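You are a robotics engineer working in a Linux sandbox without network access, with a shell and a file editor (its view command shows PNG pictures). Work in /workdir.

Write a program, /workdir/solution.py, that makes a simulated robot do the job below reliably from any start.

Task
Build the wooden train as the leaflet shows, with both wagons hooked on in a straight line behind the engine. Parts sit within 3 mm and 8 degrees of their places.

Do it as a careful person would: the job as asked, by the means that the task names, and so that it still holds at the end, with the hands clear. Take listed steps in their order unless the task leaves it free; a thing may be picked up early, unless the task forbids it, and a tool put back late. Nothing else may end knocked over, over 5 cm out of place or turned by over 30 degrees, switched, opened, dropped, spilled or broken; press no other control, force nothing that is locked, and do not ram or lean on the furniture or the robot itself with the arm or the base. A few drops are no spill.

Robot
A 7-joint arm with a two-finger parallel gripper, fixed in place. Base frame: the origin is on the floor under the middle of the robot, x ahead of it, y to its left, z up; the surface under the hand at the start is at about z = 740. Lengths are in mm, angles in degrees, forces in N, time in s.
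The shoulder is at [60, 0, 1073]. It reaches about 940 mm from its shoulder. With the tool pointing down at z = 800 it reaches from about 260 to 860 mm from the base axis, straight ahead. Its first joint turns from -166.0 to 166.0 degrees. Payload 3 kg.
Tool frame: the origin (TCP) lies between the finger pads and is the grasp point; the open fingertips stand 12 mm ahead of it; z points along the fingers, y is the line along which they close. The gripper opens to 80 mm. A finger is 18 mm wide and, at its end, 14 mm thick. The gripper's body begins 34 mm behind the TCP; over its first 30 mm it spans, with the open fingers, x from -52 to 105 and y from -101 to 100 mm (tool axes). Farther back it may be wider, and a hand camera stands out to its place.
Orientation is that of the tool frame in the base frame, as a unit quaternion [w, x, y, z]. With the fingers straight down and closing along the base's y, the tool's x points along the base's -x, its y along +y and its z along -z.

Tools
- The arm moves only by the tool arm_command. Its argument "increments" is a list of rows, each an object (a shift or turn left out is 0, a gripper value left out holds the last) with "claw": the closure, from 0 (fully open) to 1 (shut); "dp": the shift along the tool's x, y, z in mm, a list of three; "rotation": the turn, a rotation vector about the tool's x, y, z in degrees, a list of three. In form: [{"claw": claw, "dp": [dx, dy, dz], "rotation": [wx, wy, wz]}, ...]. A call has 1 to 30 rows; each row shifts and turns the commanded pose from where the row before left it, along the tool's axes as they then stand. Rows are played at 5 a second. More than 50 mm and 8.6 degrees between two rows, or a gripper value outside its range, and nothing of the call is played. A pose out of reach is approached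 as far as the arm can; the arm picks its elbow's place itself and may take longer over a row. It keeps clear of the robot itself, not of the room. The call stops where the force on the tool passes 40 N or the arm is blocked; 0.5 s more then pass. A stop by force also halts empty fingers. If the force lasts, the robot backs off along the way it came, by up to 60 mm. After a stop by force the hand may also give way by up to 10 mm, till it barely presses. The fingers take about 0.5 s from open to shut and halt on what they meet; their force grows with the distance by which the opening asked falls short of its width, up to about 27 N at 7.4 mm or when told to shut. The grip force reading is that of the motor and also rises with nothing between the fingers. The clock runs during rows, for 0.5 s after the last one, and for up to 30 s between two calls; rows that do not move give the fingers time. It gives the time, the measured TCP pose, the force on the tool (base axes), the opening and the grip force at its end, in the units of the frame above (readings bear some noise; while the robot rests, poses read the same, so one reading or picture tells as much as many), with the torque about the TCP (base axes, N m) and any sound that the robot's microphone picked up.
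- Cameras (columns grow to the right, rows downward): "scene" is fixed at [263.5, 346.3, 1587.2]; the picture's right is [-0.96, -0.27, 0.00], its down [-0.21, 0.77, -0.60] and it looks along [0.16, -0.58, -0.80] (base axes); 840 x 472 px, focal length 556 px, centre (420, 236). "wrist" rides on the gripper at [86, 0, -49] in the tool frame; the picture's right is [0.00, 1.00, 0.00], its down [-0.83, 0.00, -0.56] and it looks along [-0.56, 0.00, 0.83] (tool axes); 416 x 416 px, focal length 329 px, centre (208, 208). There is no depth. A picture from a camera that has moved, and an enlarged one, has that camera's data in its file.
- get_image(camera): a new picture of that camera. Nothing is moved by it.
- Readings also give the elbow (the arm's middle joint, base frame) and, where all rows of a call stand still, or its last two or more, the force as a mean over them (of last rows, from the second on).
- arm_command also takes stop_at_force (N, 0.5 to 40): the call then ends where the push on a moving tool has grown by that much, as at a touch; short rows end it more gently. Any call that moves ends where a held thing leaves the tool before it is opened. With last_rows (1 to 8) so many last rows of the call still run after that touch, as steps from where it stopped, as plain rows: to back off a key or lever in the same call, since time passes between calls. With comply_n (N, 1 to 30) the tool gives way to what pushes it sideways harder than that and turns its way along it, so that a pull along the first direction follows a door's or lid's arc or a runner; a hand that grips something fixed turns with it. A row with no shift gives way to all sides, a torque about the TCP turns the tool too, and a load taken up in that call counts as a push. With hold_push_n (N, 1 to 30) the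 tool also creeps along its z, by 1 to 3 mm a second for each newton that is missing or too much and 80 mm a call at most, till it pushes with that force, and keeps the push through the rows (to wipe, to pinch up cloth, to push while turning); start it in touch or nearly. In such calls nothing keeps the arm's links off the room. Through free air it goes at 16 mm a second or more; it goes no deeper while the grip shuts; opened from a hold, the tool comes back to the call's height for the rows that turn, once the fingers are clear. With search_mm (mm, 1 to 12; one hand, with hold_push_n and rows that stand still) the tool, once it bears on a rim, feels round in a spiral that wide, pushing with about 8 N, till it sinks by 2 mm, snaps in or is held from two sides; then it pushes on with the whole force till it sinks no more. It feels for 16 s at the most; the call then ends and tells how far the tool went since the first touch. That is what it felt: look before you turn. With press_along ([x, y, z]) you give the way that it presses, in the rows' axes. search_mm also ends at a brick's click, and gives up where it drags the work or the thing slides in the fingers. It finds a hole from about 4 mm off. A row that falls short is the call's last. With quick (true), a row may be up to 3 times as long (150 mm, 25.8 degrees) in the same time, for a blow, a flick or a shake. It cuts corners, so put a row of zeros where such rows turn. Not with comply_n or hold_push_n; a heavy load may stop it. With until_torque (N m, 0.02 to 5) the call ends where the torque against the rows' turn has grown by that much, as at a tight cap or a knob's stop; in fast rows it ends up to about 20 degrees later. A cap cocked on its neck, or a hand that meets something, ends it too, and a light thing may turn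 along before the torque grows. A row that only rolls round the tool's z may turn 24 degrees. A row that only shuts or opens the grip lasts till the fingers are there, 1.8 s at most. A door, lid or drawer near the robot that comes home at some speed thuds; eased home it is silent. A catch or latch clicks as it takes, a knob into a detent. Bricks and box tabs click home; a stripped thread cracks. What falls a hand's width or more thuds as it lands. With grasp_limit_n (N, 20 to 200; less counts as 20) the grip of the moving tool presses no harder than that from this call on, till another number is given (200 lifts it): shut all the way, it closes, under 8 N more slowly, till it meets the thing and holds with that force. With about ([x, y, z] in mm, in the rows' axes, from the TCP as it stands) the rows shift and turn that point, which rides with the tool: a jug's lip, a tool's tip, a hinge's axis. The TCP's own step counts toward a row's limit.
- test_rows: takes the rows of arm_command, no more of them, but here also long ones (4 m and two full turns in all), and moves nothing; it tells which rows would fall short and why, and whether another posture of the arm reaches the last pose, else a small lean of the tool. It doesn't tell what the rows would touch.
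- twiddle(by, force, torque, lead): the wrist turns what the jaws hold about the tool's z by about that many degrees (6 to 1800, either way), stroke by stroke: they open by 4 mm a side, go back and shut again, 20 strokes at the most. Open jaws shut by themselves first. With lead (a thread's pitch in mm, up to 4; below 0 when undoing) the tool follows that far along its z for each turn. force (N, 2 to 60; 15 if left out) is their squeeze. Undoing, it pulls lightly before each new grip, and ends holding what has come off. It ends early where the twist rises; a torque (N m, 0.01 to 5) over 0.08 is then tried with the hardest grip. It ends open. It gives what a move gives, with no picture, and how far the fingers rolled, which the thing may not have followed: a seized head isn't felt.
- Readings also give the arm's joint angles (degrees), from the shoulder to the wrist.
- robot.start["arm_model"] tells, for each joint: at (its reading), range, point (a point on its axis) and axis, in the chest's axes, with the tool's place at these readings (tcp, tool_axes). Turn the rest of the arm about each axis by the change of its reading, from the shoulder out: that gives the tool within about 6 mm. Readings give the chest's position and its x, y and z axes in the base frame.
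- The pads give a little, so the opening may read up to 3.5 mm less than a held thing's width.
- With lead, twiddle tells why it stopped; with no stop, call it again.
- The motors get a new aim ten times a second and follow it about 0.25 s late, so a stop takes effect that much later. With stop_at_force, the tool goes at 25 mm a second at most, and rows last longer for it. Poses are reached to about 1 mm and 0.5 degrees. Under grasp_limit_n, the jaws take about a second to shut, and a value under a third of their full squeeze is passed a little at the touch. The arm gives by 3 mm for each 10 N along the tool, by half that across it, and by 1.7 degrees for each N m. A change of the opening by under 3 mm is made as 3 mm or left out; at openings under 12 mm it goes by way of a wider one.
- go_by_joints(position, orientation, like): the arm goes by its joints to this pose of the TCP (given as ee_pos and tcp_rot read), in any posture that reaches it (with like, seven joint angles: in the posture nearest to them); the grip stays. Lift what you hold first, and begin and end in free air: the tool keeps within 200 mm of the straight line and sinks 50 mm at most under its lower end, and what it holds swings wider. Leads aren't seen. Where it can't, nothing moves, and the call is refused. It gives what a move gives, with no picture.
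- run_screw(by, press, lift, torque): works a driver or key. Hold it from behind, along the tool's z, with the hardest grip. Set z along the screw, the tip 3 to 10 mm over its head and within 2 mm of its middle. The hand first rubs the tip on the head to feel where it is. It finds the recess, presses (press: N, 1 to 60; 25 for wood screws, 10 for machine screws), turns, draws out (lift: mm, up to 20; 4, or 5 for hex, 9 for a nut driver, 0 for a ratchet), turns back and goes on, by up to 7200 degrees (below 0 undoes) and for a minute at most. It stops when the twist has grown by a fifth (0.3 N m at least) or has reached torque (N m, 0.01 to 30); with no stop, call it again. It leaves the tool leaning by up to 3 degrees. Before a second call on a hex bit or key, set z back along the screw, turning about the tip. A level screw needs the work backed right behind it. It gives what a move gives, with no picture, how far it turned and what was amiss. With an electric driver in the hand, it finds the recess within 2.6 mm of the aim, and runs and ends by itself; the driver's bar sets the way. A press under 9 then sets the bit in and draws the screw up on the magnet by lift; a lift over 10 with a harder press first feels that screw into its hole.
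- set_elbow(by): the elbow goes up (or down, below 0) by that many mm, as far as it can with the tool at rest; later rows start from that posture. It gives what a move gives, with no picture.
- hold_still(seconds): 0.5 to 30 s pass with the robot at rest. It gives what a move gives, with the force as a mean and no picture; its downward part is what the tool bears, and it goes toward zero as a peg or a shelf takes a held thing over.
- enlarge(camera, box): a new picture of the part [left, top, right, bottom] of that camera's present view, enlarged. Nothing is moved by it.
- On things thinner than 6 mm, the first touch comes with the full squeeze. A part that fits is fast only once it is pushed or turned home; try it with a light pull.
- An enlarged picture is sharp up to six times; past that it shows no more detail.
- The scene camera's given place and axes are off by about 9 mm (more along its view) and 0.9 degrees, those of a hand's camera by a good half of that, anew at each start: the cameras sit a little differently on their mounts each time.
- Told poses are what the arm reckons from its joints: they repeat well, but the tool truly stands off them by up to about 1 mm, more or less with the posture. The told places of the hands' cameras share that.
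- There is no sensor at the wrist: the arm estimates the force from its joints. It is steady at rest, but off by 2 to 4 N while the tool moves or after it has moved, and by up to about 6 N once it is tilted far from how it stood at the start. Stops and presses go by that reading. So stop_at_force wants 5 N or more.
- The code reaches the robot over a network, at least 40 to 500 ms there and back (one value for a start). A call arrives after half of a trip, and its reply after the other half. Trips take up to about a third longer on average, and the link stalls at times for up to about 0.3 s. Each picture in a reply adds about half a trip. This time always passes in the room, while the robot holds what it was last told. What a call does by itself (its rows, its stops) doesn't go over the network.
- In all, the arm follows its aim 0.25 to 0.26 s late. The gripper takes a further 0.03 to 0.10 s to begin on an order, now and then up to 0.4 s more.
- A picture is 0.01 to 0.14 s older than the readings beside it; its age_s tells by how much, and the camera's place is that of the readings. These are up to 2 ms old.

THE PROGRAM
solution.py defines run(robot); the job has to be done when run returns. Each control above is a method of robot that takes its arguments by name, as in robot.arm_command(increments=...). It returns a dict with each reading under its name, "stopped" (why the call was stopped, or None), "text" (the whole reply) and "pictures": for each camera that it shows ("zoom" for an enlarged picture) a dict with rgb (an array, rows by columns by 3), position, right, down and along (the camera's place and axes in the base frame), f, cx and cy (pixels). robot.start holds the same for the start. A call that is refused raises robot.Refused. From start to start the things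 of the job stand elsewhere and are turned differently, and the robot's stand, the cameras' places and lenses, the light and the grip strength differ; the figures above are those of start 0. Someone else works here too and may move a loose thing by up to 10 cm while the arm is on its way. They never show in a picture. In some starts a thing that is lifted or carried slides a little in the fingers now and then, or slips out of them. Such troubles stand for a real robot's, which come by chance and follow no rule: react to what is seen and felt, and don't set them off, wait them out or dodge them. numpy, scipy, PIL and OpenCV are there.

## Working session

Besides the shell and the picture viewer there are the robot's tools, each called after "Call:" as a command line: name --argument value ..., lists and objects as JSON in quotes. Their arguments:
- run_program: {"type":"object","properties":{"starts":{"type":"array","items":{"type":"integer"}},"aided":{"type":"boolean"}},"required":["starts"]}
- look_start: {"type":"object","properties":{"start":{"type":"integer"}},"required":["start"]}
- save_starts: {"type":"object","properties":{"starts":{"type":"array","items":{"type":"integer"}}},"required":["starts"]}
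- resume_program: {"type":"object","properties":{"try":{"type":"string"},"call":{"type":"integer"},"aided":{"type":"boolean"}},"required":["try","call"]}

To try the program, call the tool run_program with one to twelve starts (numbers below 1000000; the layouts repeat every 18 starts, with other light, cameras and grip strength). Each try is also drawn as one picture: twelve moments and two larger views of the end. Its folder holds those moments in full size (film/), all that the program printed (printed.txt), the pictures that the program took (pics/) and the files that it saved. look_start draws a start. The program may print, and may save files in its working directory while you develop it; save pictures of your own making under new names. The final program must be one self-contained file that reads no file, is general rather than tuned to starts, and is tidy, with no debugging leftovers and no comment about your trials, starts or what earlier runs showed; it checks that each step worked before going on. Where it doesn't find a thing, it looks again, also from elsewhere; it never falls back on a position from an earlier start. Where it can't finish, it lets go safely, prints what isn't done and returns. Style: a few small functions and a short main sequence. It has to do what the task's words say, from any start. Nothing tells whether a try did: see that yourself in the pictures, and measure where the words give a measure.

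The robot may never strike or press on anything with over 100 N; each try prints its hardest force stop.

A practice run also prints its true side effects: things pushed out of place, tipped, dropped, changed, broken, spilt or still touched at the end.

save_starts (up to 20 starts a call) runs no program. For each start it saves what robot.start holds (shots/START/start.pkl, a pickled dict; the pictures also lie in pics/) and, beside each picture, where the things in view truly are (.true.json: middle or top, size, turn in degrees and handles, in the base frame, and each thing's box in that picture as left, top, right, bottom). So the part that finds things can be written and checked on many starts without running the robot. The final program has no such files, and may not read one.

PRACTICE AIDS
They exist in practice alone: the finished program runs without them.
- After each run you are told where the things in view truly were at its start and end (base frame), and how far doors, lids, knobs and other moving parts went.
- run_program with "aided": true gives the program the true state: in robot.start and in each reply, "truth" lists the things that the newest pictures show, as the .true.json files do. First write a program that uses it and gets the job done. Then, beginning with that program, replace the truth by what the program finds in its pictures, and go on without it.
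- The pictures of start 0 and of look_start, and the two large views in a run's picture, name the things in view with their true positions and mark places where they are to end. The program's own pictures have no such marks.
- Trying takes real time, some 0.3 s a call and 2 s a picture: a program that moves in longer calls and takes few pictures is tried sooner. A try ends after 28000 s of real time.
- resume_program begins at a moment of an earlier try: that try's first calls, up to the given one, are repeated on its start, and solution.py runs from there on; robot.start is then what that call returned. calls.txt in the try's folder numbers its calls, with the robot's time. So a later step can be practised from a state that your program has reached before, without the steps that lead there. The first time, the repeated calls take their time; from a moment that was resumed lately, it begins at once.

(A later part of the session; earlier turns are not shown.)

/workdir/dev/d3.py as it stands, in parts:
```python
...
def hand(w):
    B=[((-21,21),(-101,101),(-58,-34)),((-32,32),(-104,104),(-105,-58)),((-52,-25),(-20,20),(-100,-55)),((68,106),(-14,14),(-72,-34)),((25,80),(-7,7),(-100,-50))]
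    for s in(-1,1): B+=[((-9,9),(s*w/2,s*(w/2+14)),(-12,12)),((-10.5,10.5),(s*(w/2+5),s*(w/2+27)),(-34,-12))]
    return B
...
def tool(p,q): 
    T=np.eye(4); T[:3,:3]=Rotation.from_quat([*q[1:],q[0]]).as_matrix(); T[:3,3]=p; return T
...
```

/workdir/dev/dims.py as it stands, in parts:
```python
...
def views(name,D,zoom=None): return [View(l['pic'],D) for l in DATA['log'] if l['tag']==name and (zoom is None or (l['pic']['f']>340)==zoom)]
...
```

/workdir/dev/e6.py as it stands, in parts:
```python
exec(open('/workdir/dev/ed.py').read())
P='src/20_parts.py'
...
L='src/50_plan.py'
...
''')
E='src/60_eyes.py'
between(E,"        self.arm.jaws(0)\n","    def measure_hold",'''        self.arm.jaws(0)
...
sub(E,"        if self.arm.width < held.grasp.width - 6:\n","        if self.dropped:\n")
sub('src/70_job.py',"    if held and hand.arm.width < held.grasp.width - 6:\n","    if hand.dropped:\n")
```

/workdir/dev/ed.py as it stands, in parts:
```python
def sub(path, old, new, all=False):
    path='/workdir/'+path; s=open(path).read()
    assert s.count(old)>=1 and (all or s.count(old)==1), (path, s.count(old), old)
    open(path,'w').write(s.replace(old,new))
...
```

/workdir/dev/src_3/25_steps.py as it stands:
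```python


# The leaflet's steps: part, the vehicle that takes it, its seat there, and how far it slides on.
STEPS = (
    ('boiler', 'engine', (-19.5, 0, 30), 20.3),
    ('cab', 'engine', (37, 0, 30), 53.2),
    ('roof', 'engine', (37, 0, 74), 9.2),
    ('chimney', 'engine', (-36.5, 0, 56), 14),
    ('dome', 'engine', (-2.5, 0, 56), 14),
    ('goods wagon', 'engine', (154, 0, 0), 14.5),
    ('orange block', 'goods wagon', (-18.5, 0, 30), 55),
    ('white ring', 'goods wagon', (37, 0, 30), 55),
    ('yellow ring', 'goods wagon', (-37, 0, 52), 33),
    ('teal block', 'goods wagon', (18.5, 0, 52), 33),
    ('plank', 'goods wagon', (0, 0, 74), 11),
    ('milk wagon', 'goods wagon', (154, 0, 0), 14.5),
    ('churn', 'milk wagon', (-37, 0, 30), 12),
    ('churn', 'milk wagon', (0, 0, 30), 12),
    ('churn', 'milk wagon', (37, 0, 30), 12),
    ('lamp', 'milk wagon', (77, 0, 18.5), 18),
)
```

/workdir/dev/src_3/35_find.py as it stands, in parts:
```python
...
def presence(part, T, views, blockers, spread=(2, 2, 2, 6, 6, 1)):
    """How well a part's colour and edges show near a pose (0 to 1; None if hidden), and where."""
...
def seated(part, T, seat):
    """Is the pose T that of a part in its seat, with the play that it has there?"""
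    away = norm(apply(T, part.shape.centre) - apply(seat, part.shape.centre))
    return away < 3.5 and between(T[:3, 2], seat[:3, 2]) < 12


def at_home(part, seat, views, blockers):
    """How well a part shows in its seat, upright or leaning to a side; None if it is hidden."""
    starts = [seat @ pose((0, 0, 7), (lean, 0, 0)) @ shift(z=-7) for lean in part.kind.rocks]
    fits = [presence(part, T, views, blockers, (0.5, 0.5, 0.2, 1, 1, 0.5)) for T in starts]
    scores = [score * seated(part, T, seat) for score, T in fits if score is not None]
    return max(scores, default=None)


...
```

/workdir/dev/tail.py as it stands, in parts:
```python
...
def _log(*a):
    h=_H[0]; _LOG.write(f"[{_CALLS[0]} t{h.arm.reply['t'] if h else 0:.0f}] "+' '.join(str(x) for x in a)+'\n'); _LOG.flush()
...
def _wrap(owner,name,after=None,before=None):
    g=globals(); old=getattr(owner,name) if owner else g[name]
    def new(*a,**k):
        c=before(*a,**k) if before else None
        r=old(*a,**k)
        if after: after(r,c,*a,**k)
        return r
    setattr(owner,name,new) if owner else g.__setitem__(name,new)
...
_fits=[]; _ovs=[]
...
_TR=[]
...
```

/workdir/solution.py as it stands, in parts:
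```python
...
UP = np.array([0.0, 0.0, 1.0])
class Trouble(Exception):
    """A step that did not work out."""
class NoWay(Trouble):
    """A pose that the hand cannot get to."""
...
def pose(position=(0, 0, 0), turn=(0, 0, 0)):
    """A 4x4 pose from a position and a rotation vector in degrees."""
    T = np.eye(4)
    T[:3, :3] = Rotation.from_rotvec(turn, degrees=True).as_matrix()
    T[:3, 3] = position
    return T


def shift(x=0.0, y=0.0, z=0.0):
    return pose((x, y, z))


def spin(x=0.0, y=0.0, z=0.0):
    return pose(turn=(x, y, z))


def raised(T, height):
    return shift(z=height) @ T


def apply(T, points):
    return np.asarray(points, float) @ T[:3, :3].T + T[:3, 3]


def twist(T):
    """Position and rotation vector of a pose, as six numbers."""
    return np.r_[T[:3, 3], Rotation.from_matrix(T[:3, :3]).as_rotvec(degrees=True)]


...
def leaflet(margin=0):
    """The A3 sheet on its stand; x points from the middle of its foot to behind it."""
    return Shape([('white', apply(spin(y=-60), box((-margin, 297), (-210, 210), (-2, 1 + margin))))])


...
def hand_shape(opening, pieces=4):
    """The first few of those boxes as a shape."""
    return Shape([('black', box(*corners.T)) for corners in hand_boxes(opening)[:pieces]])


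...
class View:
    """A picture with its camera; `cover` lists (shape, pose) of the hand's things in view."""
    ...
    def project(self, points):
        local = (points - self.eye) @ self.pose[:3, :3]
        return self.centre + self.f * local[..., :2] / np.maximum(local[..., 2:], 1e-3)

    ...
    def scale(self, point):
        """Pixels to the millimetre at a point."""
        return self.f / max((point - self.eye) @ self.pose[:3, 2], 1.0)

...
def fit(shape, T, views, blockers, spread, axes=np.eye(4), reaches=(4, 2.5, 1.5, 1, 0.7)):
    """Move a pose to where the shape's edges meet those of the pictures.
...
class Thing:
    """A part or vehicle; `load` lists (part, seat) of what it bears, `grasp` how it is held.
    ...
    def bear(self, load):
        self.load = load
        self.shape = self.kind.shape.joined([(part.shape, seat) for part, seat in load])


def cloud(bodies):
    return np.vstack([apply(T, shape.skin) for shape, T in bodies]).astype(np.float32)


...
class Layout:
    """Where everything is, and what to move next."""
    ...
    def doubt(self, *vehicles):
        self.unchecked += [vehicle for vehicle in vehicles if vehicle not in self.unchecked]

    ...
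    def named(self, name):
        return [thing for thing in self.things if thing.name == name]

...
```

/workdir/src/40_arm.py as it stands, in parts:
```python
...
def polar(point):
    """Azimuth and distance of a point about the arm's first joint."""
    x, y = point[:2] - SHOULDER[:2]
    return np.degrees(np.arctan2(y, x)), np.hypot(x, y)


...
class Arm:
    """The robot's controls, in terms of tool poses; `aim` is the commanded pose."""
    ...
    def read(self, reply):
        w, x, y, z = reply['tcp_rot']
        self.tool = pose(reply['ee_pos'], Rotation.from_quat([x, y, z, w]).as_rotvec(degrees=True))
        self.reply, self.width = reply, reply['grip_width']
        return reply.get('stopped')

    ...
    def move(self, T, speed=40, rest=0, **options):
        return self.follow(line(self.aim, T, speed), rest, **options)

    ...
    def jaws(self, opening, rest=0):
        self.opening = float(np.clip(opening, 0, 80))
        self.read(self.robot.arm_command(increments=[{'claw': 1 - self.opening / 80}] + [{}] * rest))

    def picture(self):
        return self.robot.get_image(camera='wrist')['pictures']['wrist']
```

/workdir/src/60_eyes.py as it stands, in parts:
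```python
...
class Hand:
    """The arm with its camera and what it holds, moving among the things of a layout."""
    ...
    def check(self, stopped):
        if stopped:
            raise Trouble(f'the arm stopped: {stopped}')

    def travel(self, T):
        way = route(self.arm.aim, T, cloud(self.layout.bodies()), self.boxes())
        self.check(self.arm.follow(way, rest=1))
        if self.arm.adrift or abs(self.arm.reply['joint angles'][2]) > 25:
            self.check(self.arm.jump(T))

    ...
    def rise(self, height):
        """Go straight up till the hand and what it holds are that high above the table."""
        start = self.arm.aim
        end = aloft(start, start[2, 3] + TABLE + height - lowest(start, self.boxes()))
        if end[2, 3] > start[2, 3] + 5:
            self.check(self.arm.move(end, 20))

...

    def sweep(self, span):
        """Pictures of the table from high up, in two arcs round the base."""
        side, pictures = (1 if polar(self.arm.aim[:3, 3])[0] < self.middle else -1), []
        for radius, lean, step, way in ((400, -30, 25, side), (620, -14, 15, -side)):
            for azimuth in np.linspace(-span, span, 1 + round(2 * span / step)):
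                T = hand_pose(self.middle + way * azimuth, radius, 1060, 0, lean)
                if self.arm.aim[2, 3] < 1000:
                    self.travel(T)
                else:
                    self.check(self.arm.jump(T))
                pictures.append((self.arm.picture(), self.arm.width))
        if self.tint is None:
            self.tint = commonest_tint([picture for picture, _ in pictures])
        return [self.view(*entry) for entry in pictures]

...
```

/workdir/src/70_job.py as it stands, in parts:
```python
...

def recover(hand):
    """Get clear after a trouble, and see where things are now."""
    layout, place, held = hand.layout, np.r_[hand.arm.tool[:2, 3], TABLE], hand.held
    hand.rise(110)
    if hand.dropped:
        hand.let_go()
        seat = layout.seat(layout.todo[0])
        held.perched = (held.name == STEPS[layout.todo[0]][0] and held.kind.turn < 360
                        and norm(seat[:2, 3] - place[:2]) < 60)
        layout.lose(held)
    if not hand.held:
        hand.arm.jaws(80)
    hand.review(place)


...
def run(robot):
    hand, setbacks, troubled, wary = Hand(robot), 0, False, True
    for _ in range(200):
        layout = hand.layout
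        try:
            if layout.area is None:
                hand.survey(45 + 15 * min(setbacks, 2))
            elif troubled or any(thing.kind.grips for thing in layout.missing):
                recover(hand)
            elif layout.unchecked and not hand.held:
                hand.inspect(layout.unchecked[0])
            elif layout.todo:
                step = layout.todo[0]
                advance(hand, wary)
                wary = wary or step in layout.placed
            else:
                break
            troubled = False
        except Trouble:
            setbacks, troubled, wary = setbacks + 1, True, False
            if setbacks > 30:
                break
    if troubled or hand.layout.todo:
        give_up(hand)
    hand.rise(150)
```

```bash
cd /workdir && cat dev/nudge_head.py dev/nudge_tail.py dev/tail.py
```

```text
import pickle as _pk
class X:
    def __init__(s,robot,run='059_start59',call=149):
        S=_pk.load(open(f'/workdir/runs/{run}/views.pkl','rb')); e=s.e=[x for x in S if x['call']<=call][-1]; s.K=catalogue(); s.robot=robot
        s.arm=Arm(robot); s.arm.jump(raised(s.arm.tool,30)); s.E=next(T for n,T,l in e['things'] if n=='engine'); s.log=open('log.txt','w')
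    def say(s,*a): s.log.write(' '.join(str(x) for x in a)+'\n'); s.log.flush()
    def state(s):
        r=s.robot.get_image(camera='wrist'); tr={t['name']:t for t in r['truth']}; out={}
        s.pic=r['pictures']['wrist']; s.tool=View(s.pic).told@inv(s.e['mount'])
        for n,k,z in (('black chimney','c',818),('yellow steam dome','d',813),('toy engine','e',787)):
            t=tr.get(n)
            if t:
                p=apply(inv(s.E),t['centre']); out[k]=(t['tilt'] if abs(t['centre'][2]-z)<2 else 'POP',round(float(p[0]),1),round(float(p[1]),1))
        s.popped=any(v[0]=='POP' for v in out.values()) or 'c' not in out
        return out
    def go(s,T):
        s.arm.move(raised(s.arm.aim,max(0,TABLE+150-s.arm.aim[2,3])+0.1),20); s.arm.jump(raised(T,TABLE+150-T[2,3])); s.arm.move(T,15,rest=1)
    def at(s,x,y,z,yaw): return s.E@pose((x,y,z),(0,0,yaw))@spin(y=180)
DATA=[]
def measure(x,name,px,last=None):
    K=x.K; E=x.E; seat=E@shift(px,0,56); st=x.state(); r=x.robot
    v0=View(r.start['pictures']['wrist'] if 0 else x.pic,x.e['D']); p=apply(seat,K[name].shape.centre+(0,0,5)); u,v=v0.project(p); h=int(27*v0.scale(p))
    u,v=(int(np.clip(a,h,416-h)) for a in (u,v))
    z=r.enlarge(camera='wrist',box=[u-h,v-h,u+h,v+h])['pictures']['zoom']; view=View(z,x.e['D'],[(hand_shape(round(x.arm.width)),x.tool)])
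    other=('dome',-2.5) if name=='chimney' else ('chimney',-36.5)
    bl=[(K['roof'].shape,E@shift(37,0,74)),(K['cab'].shape,E@shift(37,0,30)),(K['boiler'].shape,E@shift(-19.5,0,30)),(K[other[0]].shape,E@shift(other[1],0,56))]
    T,s,_=max((fit(K[name].shape,seat@pose((0,0,7),(l,0,0))@shift(z=-7),[view],bl,(1,1,0.3,10,0.3,0.1),E,(2.5,2,1.5,1,0.7,0.5,0.4,0.3)) for l in (7,0,-7)),key=lambda f:f[1])
    rel=inv(seat)@T; th=-twist(rel)[3]; d=apply(rel,(0,0,14))[1]; y=apply(inv(E),x.tool[:3,3])[1]
    DATA.append((name,z,x.tool,x.arm.width,E,st,T)); return th,d,s,y,st.get(name[0],('?',))[0]
def trial(x,name,px,z,r,stop):
    arm=x.arm; P=x.at(px,0,z,180)@spin(y=12)
    if P[:3,0]@x.E[:3,0]<0: P=x.at(px,0,z,0)@spin(y=12)
    if P[2,0]<0: P=P@spin(y=-24)
    if differ(arm.aim,P)[0]>3: x.go(P)
    th,d0,s,y,tr=measure(x,name,px); side=np.sign(th); x.say(name,f'start {th:.1f} d {d0:.2f} s {s:.2f} truth {tr}')
    touch=side*d0+(z-56-21)*np.sin(np.radians(abs(th)))+r; row=[]; last=99
    for face in np.arange(touch+1.5,r-5,-0.3):
        arm.move(shift(*(x.E[:3,1]*side*(face-25)))@P,3,rest=1); x.state()
        if x.popped: break
        if abs(apply(inv(x.E),x.tool[:3,3])[1]-last)<0.15: continue
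        th,d,s,last,tr=measure(x,name,px); row.append(f'{side*last+25-r:.1f}:{side*th:.1f}/{side*(d0-d):.2f}({tr})')
        if stop(side*th,side*(d0-d)): break
    arm.move(P,2,rest=8); th,d,s,y,tr=measure(x,name,px); x.say('  ',' '.join(row),f'=> {side*th:.1f}/{side*(d0-d):.2f} s {s:.2f} truth {tr}','POP' if x.popped else '')
    return tr
def run(robot):
    x=X(robot); arm=x.arm; arm.jaws(50)
    try:
        for i in range(5):
            if trial(x,'chimney',-36.5,104,11.9,lambda th,d:th<-1.5)!=8 and not x.popped: trial(x,'chimney',-36.5,104,11.9,lambda th,d:th<-5.5)
            if x.popped: return
        for i in range(3):
            trial(x,'dome',-2.5,88,11.1,lambda th,d:d>0.45 or th<-2)
            if x.popped: return
    finally: _pk.dump((DATA,x.e['D']),open('lean.pkl','wb'))


# ======== dev tail
import pickle as _pk, time as _tm, traceback as _tb, sys as _sys
_LOG=open('log.txt','w'); _H=[None]; _N=[0]; _CALLS=[0]; _STORE=[]
def _log(*a):
    h=_H[0]; _LOG.write(f"[{_CALLS[0]} t{h.arm.reply['t'] if h else 0:.0f}] "+' '.join(str(x) for x in a)+'\n'); _LOG.flush()
def _f(T,d=1): return np.round(twist(T),d).tolist()
def _wrap(owner,name,after=None,before=None):
    g=globals(); old=getattr(owner,name) if owner else g[name]
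    def new(*a,**k):
        c=before(*a,**k) if before else None
        r=old(*a,**k)
        if after: after(r,c,*a,**k)
        return r
    setattr(owner,name,new) if owner else g.__setitem__(name,new)
class _Rob:
    def __init__(s,r): s.r=r; s.start=r.start; s.Refused=r.Refused; s.truth=None
    def __getattr__(s,n):
        f=getattr(s.r,n)
        def g(**k):
            _CALLS[0]+=1; r=f(**k)
            if 'truth' in r: s.truth=r['truth']
            if r.get('stopped') and 'as was asked' not in r['stopped']: _log('STOPPED',n,r['stopped'],r.get('force'),r.get('grip_width'))
            for l in r['text'].split('\n'):
                if 'sound' in l or 'heard' in l: _log('SOUND',l)
            return r
        return g
_fits=[]; _ovs=[]
_wrap(None,'fit',lambda r,c,*a,**k:_fits.append(r))
_wrap(None,'overlap',lambda r,c,*a,**k:_ovs.append(r[0]))
_wrap(None,'find',lambda r,c,t,vs,*a,**k:_log('  find',t.name,len(vs),[(round(float(s),2),*np.round(T[:3,3]).astype(int).tolist(),round(heading(T)),t.kind.rest(T)) for s,T in r[:3]]))
_wrap(Layout,'lose',lambda r,c,l,t:_log('  LOST',t.name))
def _looked(v,c,h,*a):
    _N[0]+=1
    _STORE.append(dict(n=_N[0],call=_CALLS[0],rgb=cv2.imencode('.png',np.asarray(a[0]['rgb']))[1],cam={k:x for k,x in a[0].items() if k!='rgb'},width=a[1],done=len(h.layout.placed),
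        things=[(t.name,t.pose,[(p.name,s) for p,s in t.load]) for t in h.layout.things],held=h.held and h.held.name,hold=h.hold if h.held else None,missing=[t.name for t in h.layout.missing],D=h.correction,tint=h.tint,mount=h.mount,fix=[T for _,T in h.layout.fixtures],truth=h.arm.robot.truth))
_wrap(Hand,'view',None,lambda h,*a:_looked(None,None,h,*a))
_wrap(Hand,'view',lambda v,c,h,*a:setattr(v,'n',_N[0]))
_wrap(Hand,'measure_hold',lambda r,c,h,v:_log(f'  hold v{_N[0]}',_f(inv(h.anchor)@h.hold),'SLID '+str(_f(inv(c)@h.anchor)) if c is not h.anchor else '',f'sup {max(f[1] for f in _fits):.2f}/{_fits[0][1]:.2f} n {len(_fits)} sh {_fits[0][2]:.2f} w {h.arm.width}' if _fits else 'hidden'),lambda h,v:(_fits.clear(),h.anchor)[1])
_wrap(Hand,'locate',lambda r,c,h,t,vs:_log(f'  locate {t.name} v{[v.n for v in vs]}',_f(inv(c)@t.pose),'sup/ov',sorted({(round(float(f[1]),2),round(float(o),2)) for f,o in zip(_fits,_ovs)},key=lambda x:-sum(x))[:2],f'sh {_fits[0][2]:.2f}' if _fits else ''),lambda h,t,vs:(_fits.clear(),_ovs.clear(),t.pose)[2])
_wrap(Hand,'calibrate',lambda r,c,h,*a:_log('calibrated',len(r),_f(h.correction,2)))
_wrap(Hand,'survey',lambda r,c,h,*a:_log('surveyed',[(t.name,*np.round(t.pose[:2,3]).astype(int).tolist()) for t in h.layout.things]))
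_wrap(Layout,'next_move',lambda r,c,l:_log('MOVE',l.todo[0],r[0].thing.name,'seat' if r[1] else 'PARK' if r[0].grasp.width else 'DRAG',f'cost {r[0].cost:.0f}','grip',np.round(r[0].grasp.tool[:3,3]).tolist(),r[0].grasp.width,'from',hand_terms(r[0].start@r[0].grasp.tool).round().tolist(),'to',hand_terms(r[0].goal@r[0].grasp.tool).round().tolist()))
_wrap(Arm,'move',lambda r,c,arm,T,*a,**k:_log('  move',_f(inv(c)@T),'err',_f(inv(T)@arm.tool),'F',arm.reply['force'],k.get('stop_at_force','')),lambda arm,*a,**k:arm.aim)
_wrap(None,'descend',lambda r,c,arm,T,d:_log('  descend',round(d,1),f'TOUCH {r:.1f}' if r>0.01 else '','fix',_f(inv(c)@T),'err',_f(inv(raised(T,-d))@arm.tool),'F',arm.reply['force']),lambda arm,*a:arm.aim)
_wrap(None,'lower',lambda r,c,h,m,g,*a:_log('  lowered',r,h.held.name,_f(inv(g())@h.held.pose)))
_prs=[]
_wrap(None,'at_home',lambda r,c,p,*a:r is not None and _prs.append(f'{p.name[:6]} {r:.2f}'))
_wrap(None,'whereabouts',lambda r,c,p,seat,*a:r is seat or (_TR.append(f'{p.name} {"gone" if r is None else "perched"}'),_log('ASTRAY',p.name,r is not None and _f(inv(seat)@r))))
_wrap(Hand,'in_order',lambda r,c,h,t,v:_log('  load',v.n,', '.join(_prs)),lambda *a:_prs.clear())
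_wrap(Hand,'inspect',lambda r,c,h,t:_log('  inspected',_N[0],', '.join(_prs)),lambda *a:_prs.clear())
_wrap(None,'reconcile',lambda r,c,*a:_log('  reconcile',round(r[2],2)))
_wrap(None,'strangers',lambda r,c,*a:r and _log('  strangers',np.round(r).tolist()))
_wrap(Hand,'inspect',lambda r,c,h,t:h.layout.todo or h.layout.unchecked or _log('FINAL',[_f(inv(a.pose@shift(154))@b.pose) for a,b in zip(*[[h.layout.named(n)[0] for n in ns] for ns in (('engine','goods wagon'),('goods wagon','milk wagon'))])]))
_wrap(Layout,'parking',lambda r,c,l,t,*a:r.thing and _log('  parking',r.thing.name,round(r.cost),_f(r.goal)))
_wrap(Hand,'close_in',lambda r,c,h,T:_log('  close',_f(inv(c)@T),'err',_f(inv(T)@h.arm.tool)),lambda h,T:h.arm.aim)
_wrap(Arm,'jaws',lambda r,c,arm,o,**k:_log('  jaws',o,arm.width,arm.reply['grip_force']))
_wrap(Hand,'travel',lambda r,c,h,T:_log('  travel',hand_terms(T).round().tolist(),'err',_f(inv(T)@h.arm.tool),'j',h.arm.reply['joint angles']))
_wrap(Hand,'__init__',lambda r,c,h,*a:_H.__setitem__(0,h))
_TR=[]
_wrap(Trouble,'__init__',lambda r,c,e,*a:(_TR.append(f'{len(_H[0].layout.placed)}:'+a[0][:50]),_log('TROUBLE',*a,f'v{_N[0]}',[round(float(f[1]),2) for f in _fits[-2:]],np.round(_ovs[-2:],2).tolist())))
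_run=run
def run(robot):
    t=_tm.time(); c=_tm.process_time()
    try: _run(_Rob(robot))
    except Exception: _log(_tb.format_exc()); print('CRASH',_tb.format_exc()[-300:])
    _log('END',len(_H[0].layout.placed),f'real {_tm.time()-t:.0f} cpu {_tm.process_time()-c:.0f}'); print('done',len(_H[0].layout.placed),f'real {_tm.time()-t:.0f} cpu {_tm.process_time()-c:.0f}',_TR[:8])
    _pk.dump(_STORE,open('views.pkl','wb'))
```

```bash
cd /workdir && cat dev/t_state.py dev/build.sh dev/ed.py dev/l.sh dev/s.sh dev/o3.py dev/m.py; ls runs | tail -12; cat runs/065_start59/log.txt | cut -c1-400
```

```text
# t_state.py RUN n : rebuild the layout at stored view n and plan
__name__='x'; exec(open('/workdir/dev/show.py').read()); exec(open('/workdir/dev/t_plan.py').read())
def restore(run,n):
    S=stored(run); e=S[n-1 if n>0 else n]; L=Layout(); K=L.kinds; L.things=[]; L.missing=[]
    first=next(s for s in S if len(s['things'])>=16 or s is e)
    for name,T,load in e['things']:
        t=Thing(name,K[name],T); L.things.append(t)
        if load:
            t.bear([(Thing(p,K[p],T@s),s) for p,s in load])
            for p,s in t.load:
                i=next(i for i,st in enumerate(STEPS) if st[0]==p.name and norm(s[:3,3]-st[2])<1); L.placed[i]=p; p.loose=False
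    for i,nm in ((5,'goods wagon'),(11,'milk wagon')):
        if L.named(nm) and not L.named(STEPS[i][1])[0].loose and norm(L.seat(i)[:2,3]-L.named(nm)[0].pose[:2,3])<10: L.placed[i]=L.named(nm)[0]; L.named(nm)[0].loose=False
    L.fixtures.append((LEAF,e['fix'][-1]))
    L.area=ConvexHull(np.vstack([cloud([(K[a].shape,T) for a,T,_ in first['things']])[:,:2],apply(e['fix'][-1],[(0,-210,0),(0,210,0)])[:,:2]]))
    return L
#!/bin/sh
# dev/build.sh [final]
cd /workdir
if [ "$1" = final ]; then cat src/*.py > solution.py; else cat src/*.py dev/tail.py > solution.py; fi
python3 -m py_compile solution.py
def sub(path, old, new, all=False):
    path='/workdir/'+path; s=open(path).read()
    assert s.count(old)>=1 and (all or s.count(old)==1), (path, s.count(old), old)
    open(path,'w').write(s.replace(old,new))
def between(path, a, b, new):
    path='/workdir/'+path; s=open(path).read()
    i=s.index(a); j=s.index(b,i+1) if b else len(s)
    open(path,'w').write(s[:i]+new+s[j:])
#!/bin/sh
# l.sh RUN [from [to]] : condensed log
awk -v a=${2:-0} -v b=${3:-99999} '{n=substr($1,2)+0; if (n>=a && n<=b || substr($1,1,1)!="[") print}' /workdir/runs/$1/log.txt | sed 's/\.0\([],]\)/\1/g; s/-0\([],]\)/0/g; s/, /,/g; s/np.float64//g; s/  */ /g' | cut -c1-${W:-170}
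#!/bin/sh
# s.sh RUN... : events only
for r in "$@"; do echo "== $r"; W=${W:-150} /workdir/dev/l.sh $r | grep -E "TROUBLE|ASTRAY|FINAL|SOUND|STOPPED|PARK|DRAG|LOST|lowered False|CRASH|Error|SLID" | grep -v "STOPPED arm_command the push\|grew by"; done
import pickle,sys,re,itertools
for r in sys.argv[1:]:
    S=pickle.load(open(f'/workdir/runs/{r}/views.pkl','rb'))
    T={int(m[1]):int(m[2]) for m in re.finditer(r'^\[(\d+) t(\d+)\]',open(f'/workdir/runs/{r}/log.txt').read(),re.M)}
    for name,short,z in (('black chimney','chimney',818),('yellow steam dome','dome',813)):
        seq=[]
        for e in S:
            t=next((t for t in e['truth'] or [] if t['name']==name),None)
            if not t: continue
            seq.append(('h' if e['held']==short else t['tilt'] if abs(t['centre'][2]-z)<2 else '-',T.get(e['call'],0)))
        out=[]
        for k,g in itertools.groupby(seq,key=lambda x:x[0]):
            g=[x[1] for x in g if x[1]] or [0]
            out.append(k if k in('h','-') else f'{k}({g[-1]-g[0]}s)')
        print(r,short,' '.join(out))
__name__='x'; exec(open('/workdir/dev/show.py').read())
ims=[]
for a in sys.argv[1:]:
    run,ns=a.split(':'); S=stored(run)
    for b in ns.split(','):
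        n=int(b.rstrip('rcb')); v,B,H,e=rebuild(S,n,after=b[-1]!='b'); k=float(os.environ.get('K',1))
        im=cv2.resize(show_colours(v),None,fx=k,fy=k) if b[-1]=='c' else overlay(v,[] if b[-1]=='r' else B+([H] if H else []),k)
        cv2.putText(im,run[-2:]+':'+b,(4,18),0,0.6,(0,255,255),2); ims.append(im)
montage(ims,min(len(ims),int(os.environ.get('C',4))),'/workdir/dev/a.png')
058_start8
058_start9
059_start58
059_start59
059_start60
059_start61
060_start59
061_start59
062_start59
063_start59
064_start59
065_start59
chimney start -8.1 d -0.95 s 0.75 truth 8
   6.8:8.0/-0.34(8) 5.9:8.0/-0.15(8) 5.3:8.0/-0.14(8) 4.4:6.7/-0.08(7) 3.8:5.6/-0.07(6) 3.0:4.1/-0.08(4) 1.6:1.0/0.03(1) 1.1:-0.3/-0.05(0) 0.3:-1.2/0.31(1) -0.4:-2.9/0.44(3) => -2.9/0.53 s 0.72 truth 3 
chimney start 2.9 d -0.42 s 0.73 truth 3
   2.1:2.8/-0.20(3) 1.4:2.7/-0.07(3) 0.6:2.5/-0.16(3) -0.3:-8.1/0.53(8) => -8.0/0.79 s 0.75 truth 8 
chimney start -8.1 d -1.20 s 0.73 truth 8
   7.9:8.1/0.00(8) 6.4:8.0/0.11(8) 5.9:7.9/-0.12(8) 5.0:8.0/0.16(8) 4.2:6.4/0.16(6) 3.7:5.3/0.06(5) 3.0:3.8/0.00(4) 1.4:0.7/0.27(1) 0.7:-0.6/0.43(1) 0.1:-1.9/0.64(2) => -1.9/0.57 s 0.77 truth 2 
chimney start 1.9 d -0.63 s 0.76 truth 2
   0.8:1.7/-0.27(2) 0.5:-8.0/0.20(8) => -8.1/0.19 s 0.76 truth 8 
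chimney start -8.1 d -0.82 s 0.79 truth 8
   7.3:8.0/-0.18(8) 6.6:8.0/-0.34(8) 5.6:8.0/-0.21(8) 4.2:6.3/-0.25(6) 3.4:4.9/-0.23(5) 3.0:4.1/-0.14(4) 2.1:1.9/-0.19(2) 1.0:0.4/0.16(0) 0.4:-1.7/0.10(2) => -1.6/0.25 s 0.72 truth 2 
chimney start 1.6 d -0.58 s 0.73 truth 2
   0.8:1.6/-0.07(2) => 1.1/-1.37 s 0.09 truth POP POP
```

```bash
cd /workdir && cp -r src dev/src_4 && python3 - <<'E'
exec(open('/workdir/dev/ed.py').read())
sub('src/40_arm.py','''    def picture(self):
        return self.robot.get_image(camera='wrist')['pictures']['wrist']
''','''    def picture(self):
        return self.robot.get_image(camera='wrist')['pictures']['wrist']

    def enlargement(self, box):
        return self.robot.enlarge(camera='wrist', box=box)['pictures']['zoom']
''')
sub('src/35_find.py','''def at_home(part, seat, views, blockers):
    """How well a part shows in its seat, upright or leaning to a side; None if it is hidden."""
    starts = [seat @ pose((0, 0, 7), (lean, 0, 0)) @ shift(z=-7) for lean in part.kind.rocks]
    fits = [presence(part, T, views, blockers, (0.5, 0.5, 0.2, 1, 1, 0.5)) for T in starts]
''','''def rocked(part, seat):
    """The poses that a part can have in its seat, upright or leaning to a side."""
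    return [seat @ pose((0, 0, 7), (lean, 0, 0)) @ shift(z=-7) for lean in part.kind.rocks]


def at_home(part, seat, views, blockers):
    """How well a part shows in its seat; None if it is hidden."""
    fits = [presence(part, T, views, blockers, (0.5, 0.5, 0.2, 1, 1, 0.5)) for T in rocked(part, seat)]
''')
sub('src/60_eyes.py','''    def sweep(self, span):''','''    def lean(self, part, seat, blockers):
        """How far a part leans toward its seat's y, measured in an enlarged picture; and its pose."""
        view, middle = View(self.sample), apply(seat, part.shape.centre + 5 * UP)
        view.pose = self.arm.tool @ self.mount @ self.correction
        half = int(27 * view.scale(middle))
        at = view.project(middle).clip(half, view.size - half).astype(int)
        picture = self.arm.enlargement(np.r_[at - half, at + half].tolist())
        view = View(picture, self.correction, [(hand_shape(round(self.arm.width)), self.arm.tool)])
        fits = [fit(part.shape, T, [view], blockers, (1, 1, 0.3, 10, 0.3, 0.1), seat,
                    (2.5, 2, 1.5, 1, 0.7, 0.5, 0.4, 0.3)) for T in rocked(part, seat)]
        T, support, _ = max(fits, key=lambda entry: entry[1])
        if support < 0.3 or not seated(part, T, seat):
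            self.layout.doubt(*self.layout.named('engine'))
            raise Trouble(f'the {part.name} does not show in its seat')
        return -twist(inv(seat) @ T)[3], T

    def sweep(self, span):''')
sub('src/25_steps.py','''    ('lamp', 'milk wagon', (77, 0, 18.5), 18),
)''','''    ('lamp', 'milk wagon', (77, 0, 18.5), 18),
)

# The parts that rock on the round boiler: the height at which a finger pushes them upright, and
# the lean at which the push ends.
ROCKERS = {'dome': (32, 5.0), 'chimney': (48, -1.5)}''')
sub('src/70_job.py','''def recover(hand):''','''def straddle(hand, part, seat):
    """Bring the open fingers to both sides of a seated part's top, with the camera on it."""
    hand.arm.jaws(50)
    poses = [seat @ pose((0, 0, ROCKERS[part.name][0]), (0, 0, azimuth)) @ spin(y=180 + tilt)
             for azimuth, tilt in ((180, 12), (180, 24), (0, 24), (180, 0), (0, 12), (0, 0))]
    T = next((T for T in poses if hand.fits(T, 4) and hand.fits(raised(T, 45), 4)), None)
    if T is None:
        raise NoWay(f'no way to the {part.name}')
    hand.travel(raised(T, 45))
    hand.check(hand.arm.move(T, 10, rest=1))


def nudge(hand, part, seat, blockers):
    """If a part leans too far, push it upright a hair at a time. True if it was touched."""
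    arm, start = hand.arm, hand.arm.aim
    lean, T = hand.lean(part, seat, blockers)
    if abs(lean) < 6.7:
        return False
    side = np.sign(lean) * seat[:3, 1]
    leaning, upright = (arm.width / 2 - ((apply(P, part.shape.skin) - start[:3, 3]) @ side).max()
                        for P in (T, seat))
    for way in np.arange(leaning - 1.5, upright + 2, 0.3):
        hand.check(arm.move(shift(*-way * side) @ start, 3, rest=1))
        if np.sign(lean) * hand.lean(part, seat, blockers)[0] < ROCKERS[part.name][1]:
            break
    hand.check(arm.move(start, 2, rest=8))
    return True


def straighten(hand):
    """Right the first of the dome and the chimney that leans too far; False if neither does."""
    engine, = hand.layout.named('engine')
    seats = {part.name: (part, seat, others) for part, seat, others in hand.seats(engine)}
    for part, seat, others in map(seats.get, ROCKERS):
        straddle(hand, part, seat)
        touched = nudge(hand, part, seat, others)
        hand.check(hand.arm.move(raised(hand.arm.aim, 45), 10, rest=1))
        if touched:
            hand.layout.doubt(engine)
            return True
    return False


def recover(hand):''')
sub('src/70_job.py','''            else:
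                break
            troubled = False''','''            elif not straighten(hand):
                break
            troubled = False''')
E
cat >> dev/tail.py <<'E'
def _tru():
    tr={t['name']:t for t in _H[0].arm.robot.truth or []}
    return ' '.join(f"{k}{tr[n]['tilt'] if abs(tr[n]['centre'][2]-z)<2 else 'POP'}" for n,k,z in (('black chimney','c',818),('yellow steam dome','d',813)) if n in tr)
_Z=[]
_wrap(Arm,'enlargement',lambda r,c,arm,b:_Z.append(dict(call=_CALLS[0],rgb=cv2.imencode('.jpg',np.asarray(r['rgb']),[1,97])[1],cam={k:x for k,x in r.items() if k!='rgb'},tool=arm.tool,width=arm.width,truth=arm.robot.truth,D=_H[0].correction,E=_H[0].layout.named('engine')[0].pose)))
_wrap(Hand,'lean',lambda r,c,h,p,seat,b:_log(f'  lean z{len(_Z)} {p.name} {r[0]:.1f} d {apply(inv(seat)@r[1],(0,0,14))[1]:.2f} y {apply(inv(seat),h.arm.tool[:3,3])[1]:.1f} s {max(f[1] for f in _fits):.2f}',[round(-twist(inv(seat)@f[0])[3],1) for f in _fits],_tru()),lambda *a:_fits.clear())
_wrap(None,'nudge',lambda r,c,h,p,*a:(_log('NUDGE',p.name,r,_tru()),_TR.append(f'{p.name[0]}{"!" if r else "ok"}')))
_run2=run
def run(robot):
    _run2(robot); _pk.dump(_Z,open('zooms.pkl','wb')); print(_TR[8:],_tru())
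E
cat > dev/resume_tail.py <<'E'

# ======== resume: restore the state of RUN at CALL
_init=Hand.__init__
def _restored(h,robot):
    S=_pk.load(open(f'/workdir/runs/{RUN}/views.pkl','rb')); e=[x for x in S if x['call']<=CALL][-1]
    h.arm,h.layout=Arm(robot),Layout(); _H[0]=h; L=h.layout; K=L.kinds; L.missing=[]
    h.sample=dict(S[0]['cam'],rgb=cv2.imdecode(S[0]['rgb'],1)); h.mount,h.correction,h.tint=e['mount'],e['D'],e['tint']
    h.held,h.anchor,h.unsure=None,None,False; h.middle=np.mean([polar(np.array(s['cam']['position']))[0] for s in S[:10]])
    first=next(s for s in S if len(s['things'])>=16 or s is e)
    for name,T,load in e['things']:
        t=Thing(name,K[name],T); L.things.append(t)
        if load:
            t.bear([(Thing(p,K[p],T@s),s) for p,s in load])
            for p,s in t.load:
                i=next(i for i,st in enumerate(STEPS) if st[0]==p.name and norm(s[:3,3]-st[2])<1); L.placed[i]=p; p.loose=False
    L.missing=[Thing(n,K[n]) for n in e['missing']]
    for i,nm in ((5,'goods wagon'),(11,'milk wagon')):
        if L.named(nm) and not L.named(STEPS[i][1])[0].loose and norm(L.seat(i)[:2,3]-L.named(nm)[0].pose[:2,3])<10: L.placed[i]=L.named(nm)[0]; L.named(nm)[0].loose=False
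    L.fixtures.append((leaflet(5),e['fix'][-1]))
    L.area=ConvexHull(np.vstack([cloud([(K[a].shape,T) for a,T,_ in first['things']])[:,:2],apply(e['fix'][-1],[(0,-210,0),(0,210,0)])[:,:2]]))
    L.doubt(*L.named('engine')); h.arm.adrift=True; h.rise(110)
Hand.__init__=_restored
if SHORT: Layout.todo=property(lambda s:[i for i in range(5) if i not in s.placed])
E
cat > dev/rb.sh <<'E'
#!/bin/sh
# rb.sh RUN CALL [short]
cd /workdir; (cat src/*.py dev/tail.py; echo "RUN,CALL,SHORT='$1',$2,'$3'"; cat dev/resume_tail.py) > solution.py; python3 -m py_compile solution.py
E
chmod +x dev/rb.sh
for r in 059_start59 059_start60 059_start61; do tail -3 runs/$r/calls.txt | cut -c1-100; grep -n "MOVE 5" runs/$r/log.txt | cut -c1-60; done
```

```text
437 715.6 s get_image
438 722.4 s arm_command
439 722.5 s get_image
157:[149 t261] MOVE 5 white ring PARK cost 0 grip [0.0, 0.0,
178:[167 t293] MOVE 5 churn PARK cost 0 grip [0.0, 0.0, 27.0
198:[186 t322] MOVE 5 goods wagon seat cost 0 grip [0.0, 0.0
480 901.3 s get_image
481 904.5 s arm_command
482 904.8 s get_image
182:[172 t330] MOVE 5 yellow ring PARK cost 0 grip [0.0, 0.0
203:[191 t367] MOVE 5 churn PARK cost 0 grip [0.0, 0.0, 27.0
223:[210 t397] MOVE 5 goods wagon seat cost 0 grip [0.0, 0.0
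708 1451.7 s get_image
709 1455.8 s arm_command
710 1456.1 s get_image
458:[452 t970] MOVE 5 goods wagon seat cost 57 grip [0.0, 0.
```

```bash
cd /workdir && python3 - <<'E'
exec(open('/workdir/dev/ed.py').read())
sub('dev/resume_tail.py','''    S=_pk.load(open(f'/workdir/runs/{RUN}/views.pkl','rb')); e=''','''    def when(r,c): return float(next(l for l in open(f'/workdir/runs/{r}/calls.txt') if l.split()[0]==str(c)).split()[1])
    RUN,CALL=min(((x.split(':')[0],int(x.split(':')[1])) for x in RUNS.split(',')),key=lambda x:abs(when(*x)-robot.start['t']))
    S=_pk.load(open(f'/workdir/runs/{RUN}/views.pkl','rb')); e=''')
E
cat > dev/rb.sh <<'E'
#!/bin/sh
# rb.sh RUN:CALL,RUN:CALL [short]
cd /workdir; (cat src/*.py dev/tail.py; echo "RUNS,SHORT='$1','$2'"; cat dev/resume_tail.py) > solution.py; python3 -m py_compile solution.py
E
dev/rb.sh 059_start59:149,059_start60:172 short; head -3 runs/059_start60/calls.txt | cut -c1-100
```

```text
1 3.5 s go_by_joints
2 3.8 s get_image
3 5.8 s go_by_joints
```

Call:
resume_program --try "059_start60" --call 172 --aided true

```text
start 60: the program ran to its end; ended at 578 s after 158 calls; force stops 0; side effects: none; picture: runs/066_start60/film.png
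truly, at the start (base frame, mm): toy engine middle [273.0, 596.0, 787.0], turned -24.0 degrees; red boiler block middle [297.0, 826.0, 760.0], turned 71.0 degrees; black chimney middle [380.0, 462.0, 762.0], turned -3.0 degrees; yellow steam dome middle [477.0, 635.0, 757.0], turned 44.0 degrees; yellow cab block middle [98.0, 753.0, 762.0], turned -2.0 degrees; black cab roof middle [111.0, 608.0, 748.0], turned 55.0 degrees; goods wagon middle [641.0, 313.0, 788.0], turned -44.0 degrees; orange long block middle [351.0, 701.0, 751.0], turned 156.0 degrees; white round block middle [480.0, 116.0, 751.0], turned 176.0 degrees; teal long block middle [358.0, 397.0, 751.0], turned 145.0 degrees; yellow round block middle [439.0, 572.0, 751.0], turned -157.0 degrees; green plank middle [172.0, 484.0, 746.0], turned 37.0 degrees; milk wagon middle [580.0, 172.0, 767.0], turned -24.0 degrees; toy milk churn middle [486.0, 520.0, 763.0], turned 168.0 degrees; toy milk churn middle [409.0, 278.0, 763.0], turned -80.0 degrees; toy milk churn middle [234.0, 352.0, 763.0], turned 110.0 degrees
truly, at the end (base frame, mm): toy engine middle [271.0, 597.0, 787.0], turned -24.0 degrees; red boiler block middle [240.0, 611.0, 790.0], turned -23.0 degrees; black chimney middle [224.0, 617.0, 818.0], turned -35.0 degrees; yellow steam dome middle [255.0, 604.0, 813.0], turned 140.0 degrees; yellow cab block middle [292.0, 588.0, 792.0], turned -24.0 degrees; black cab roof middle [292.0, 588.0, 821.0], turned -24.0 degrees; goods wagon middle [641.0, 313.0, 788.0], turned -44.0 degrees; orange long block middle [351.0, 701.0, 751.0], turned 156.0 degrees; green plank middle [172.0, 484.0, 746.0], turned 37.0 degrees; milk wagon middle [580.0, 172.0, 767.0], turned -24.0 degrees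; toy milk churn middle [409.0, 278.0, 763.0], turned -80.0 degrees; orange tail lamp middle [694.0, 409.0, 757.0], turned -121.0 degrees; toy engine front wheel middle [224.0, 618.0, 757.0], turned to -7.5 degrees (shut 0.0, open 360.0); peg holder middle [222.0, 753.0, 748.0], turned -45.0 degrees; leaflet middle [610.0, 686.0, 873.0], turned -46.0 degrees
truly, parts that move: toy engine front wheel turns from 0 (shut) to 360 (open) degrees: -7.5 at the start, -7.5 to -7.5 on the way, -7.5 at the end
done 5 real 196 cpu 21 ['d!', 'dok', 'c!', 'dok', 'c!', 'dok', 'cok']
[] c3 d6
```

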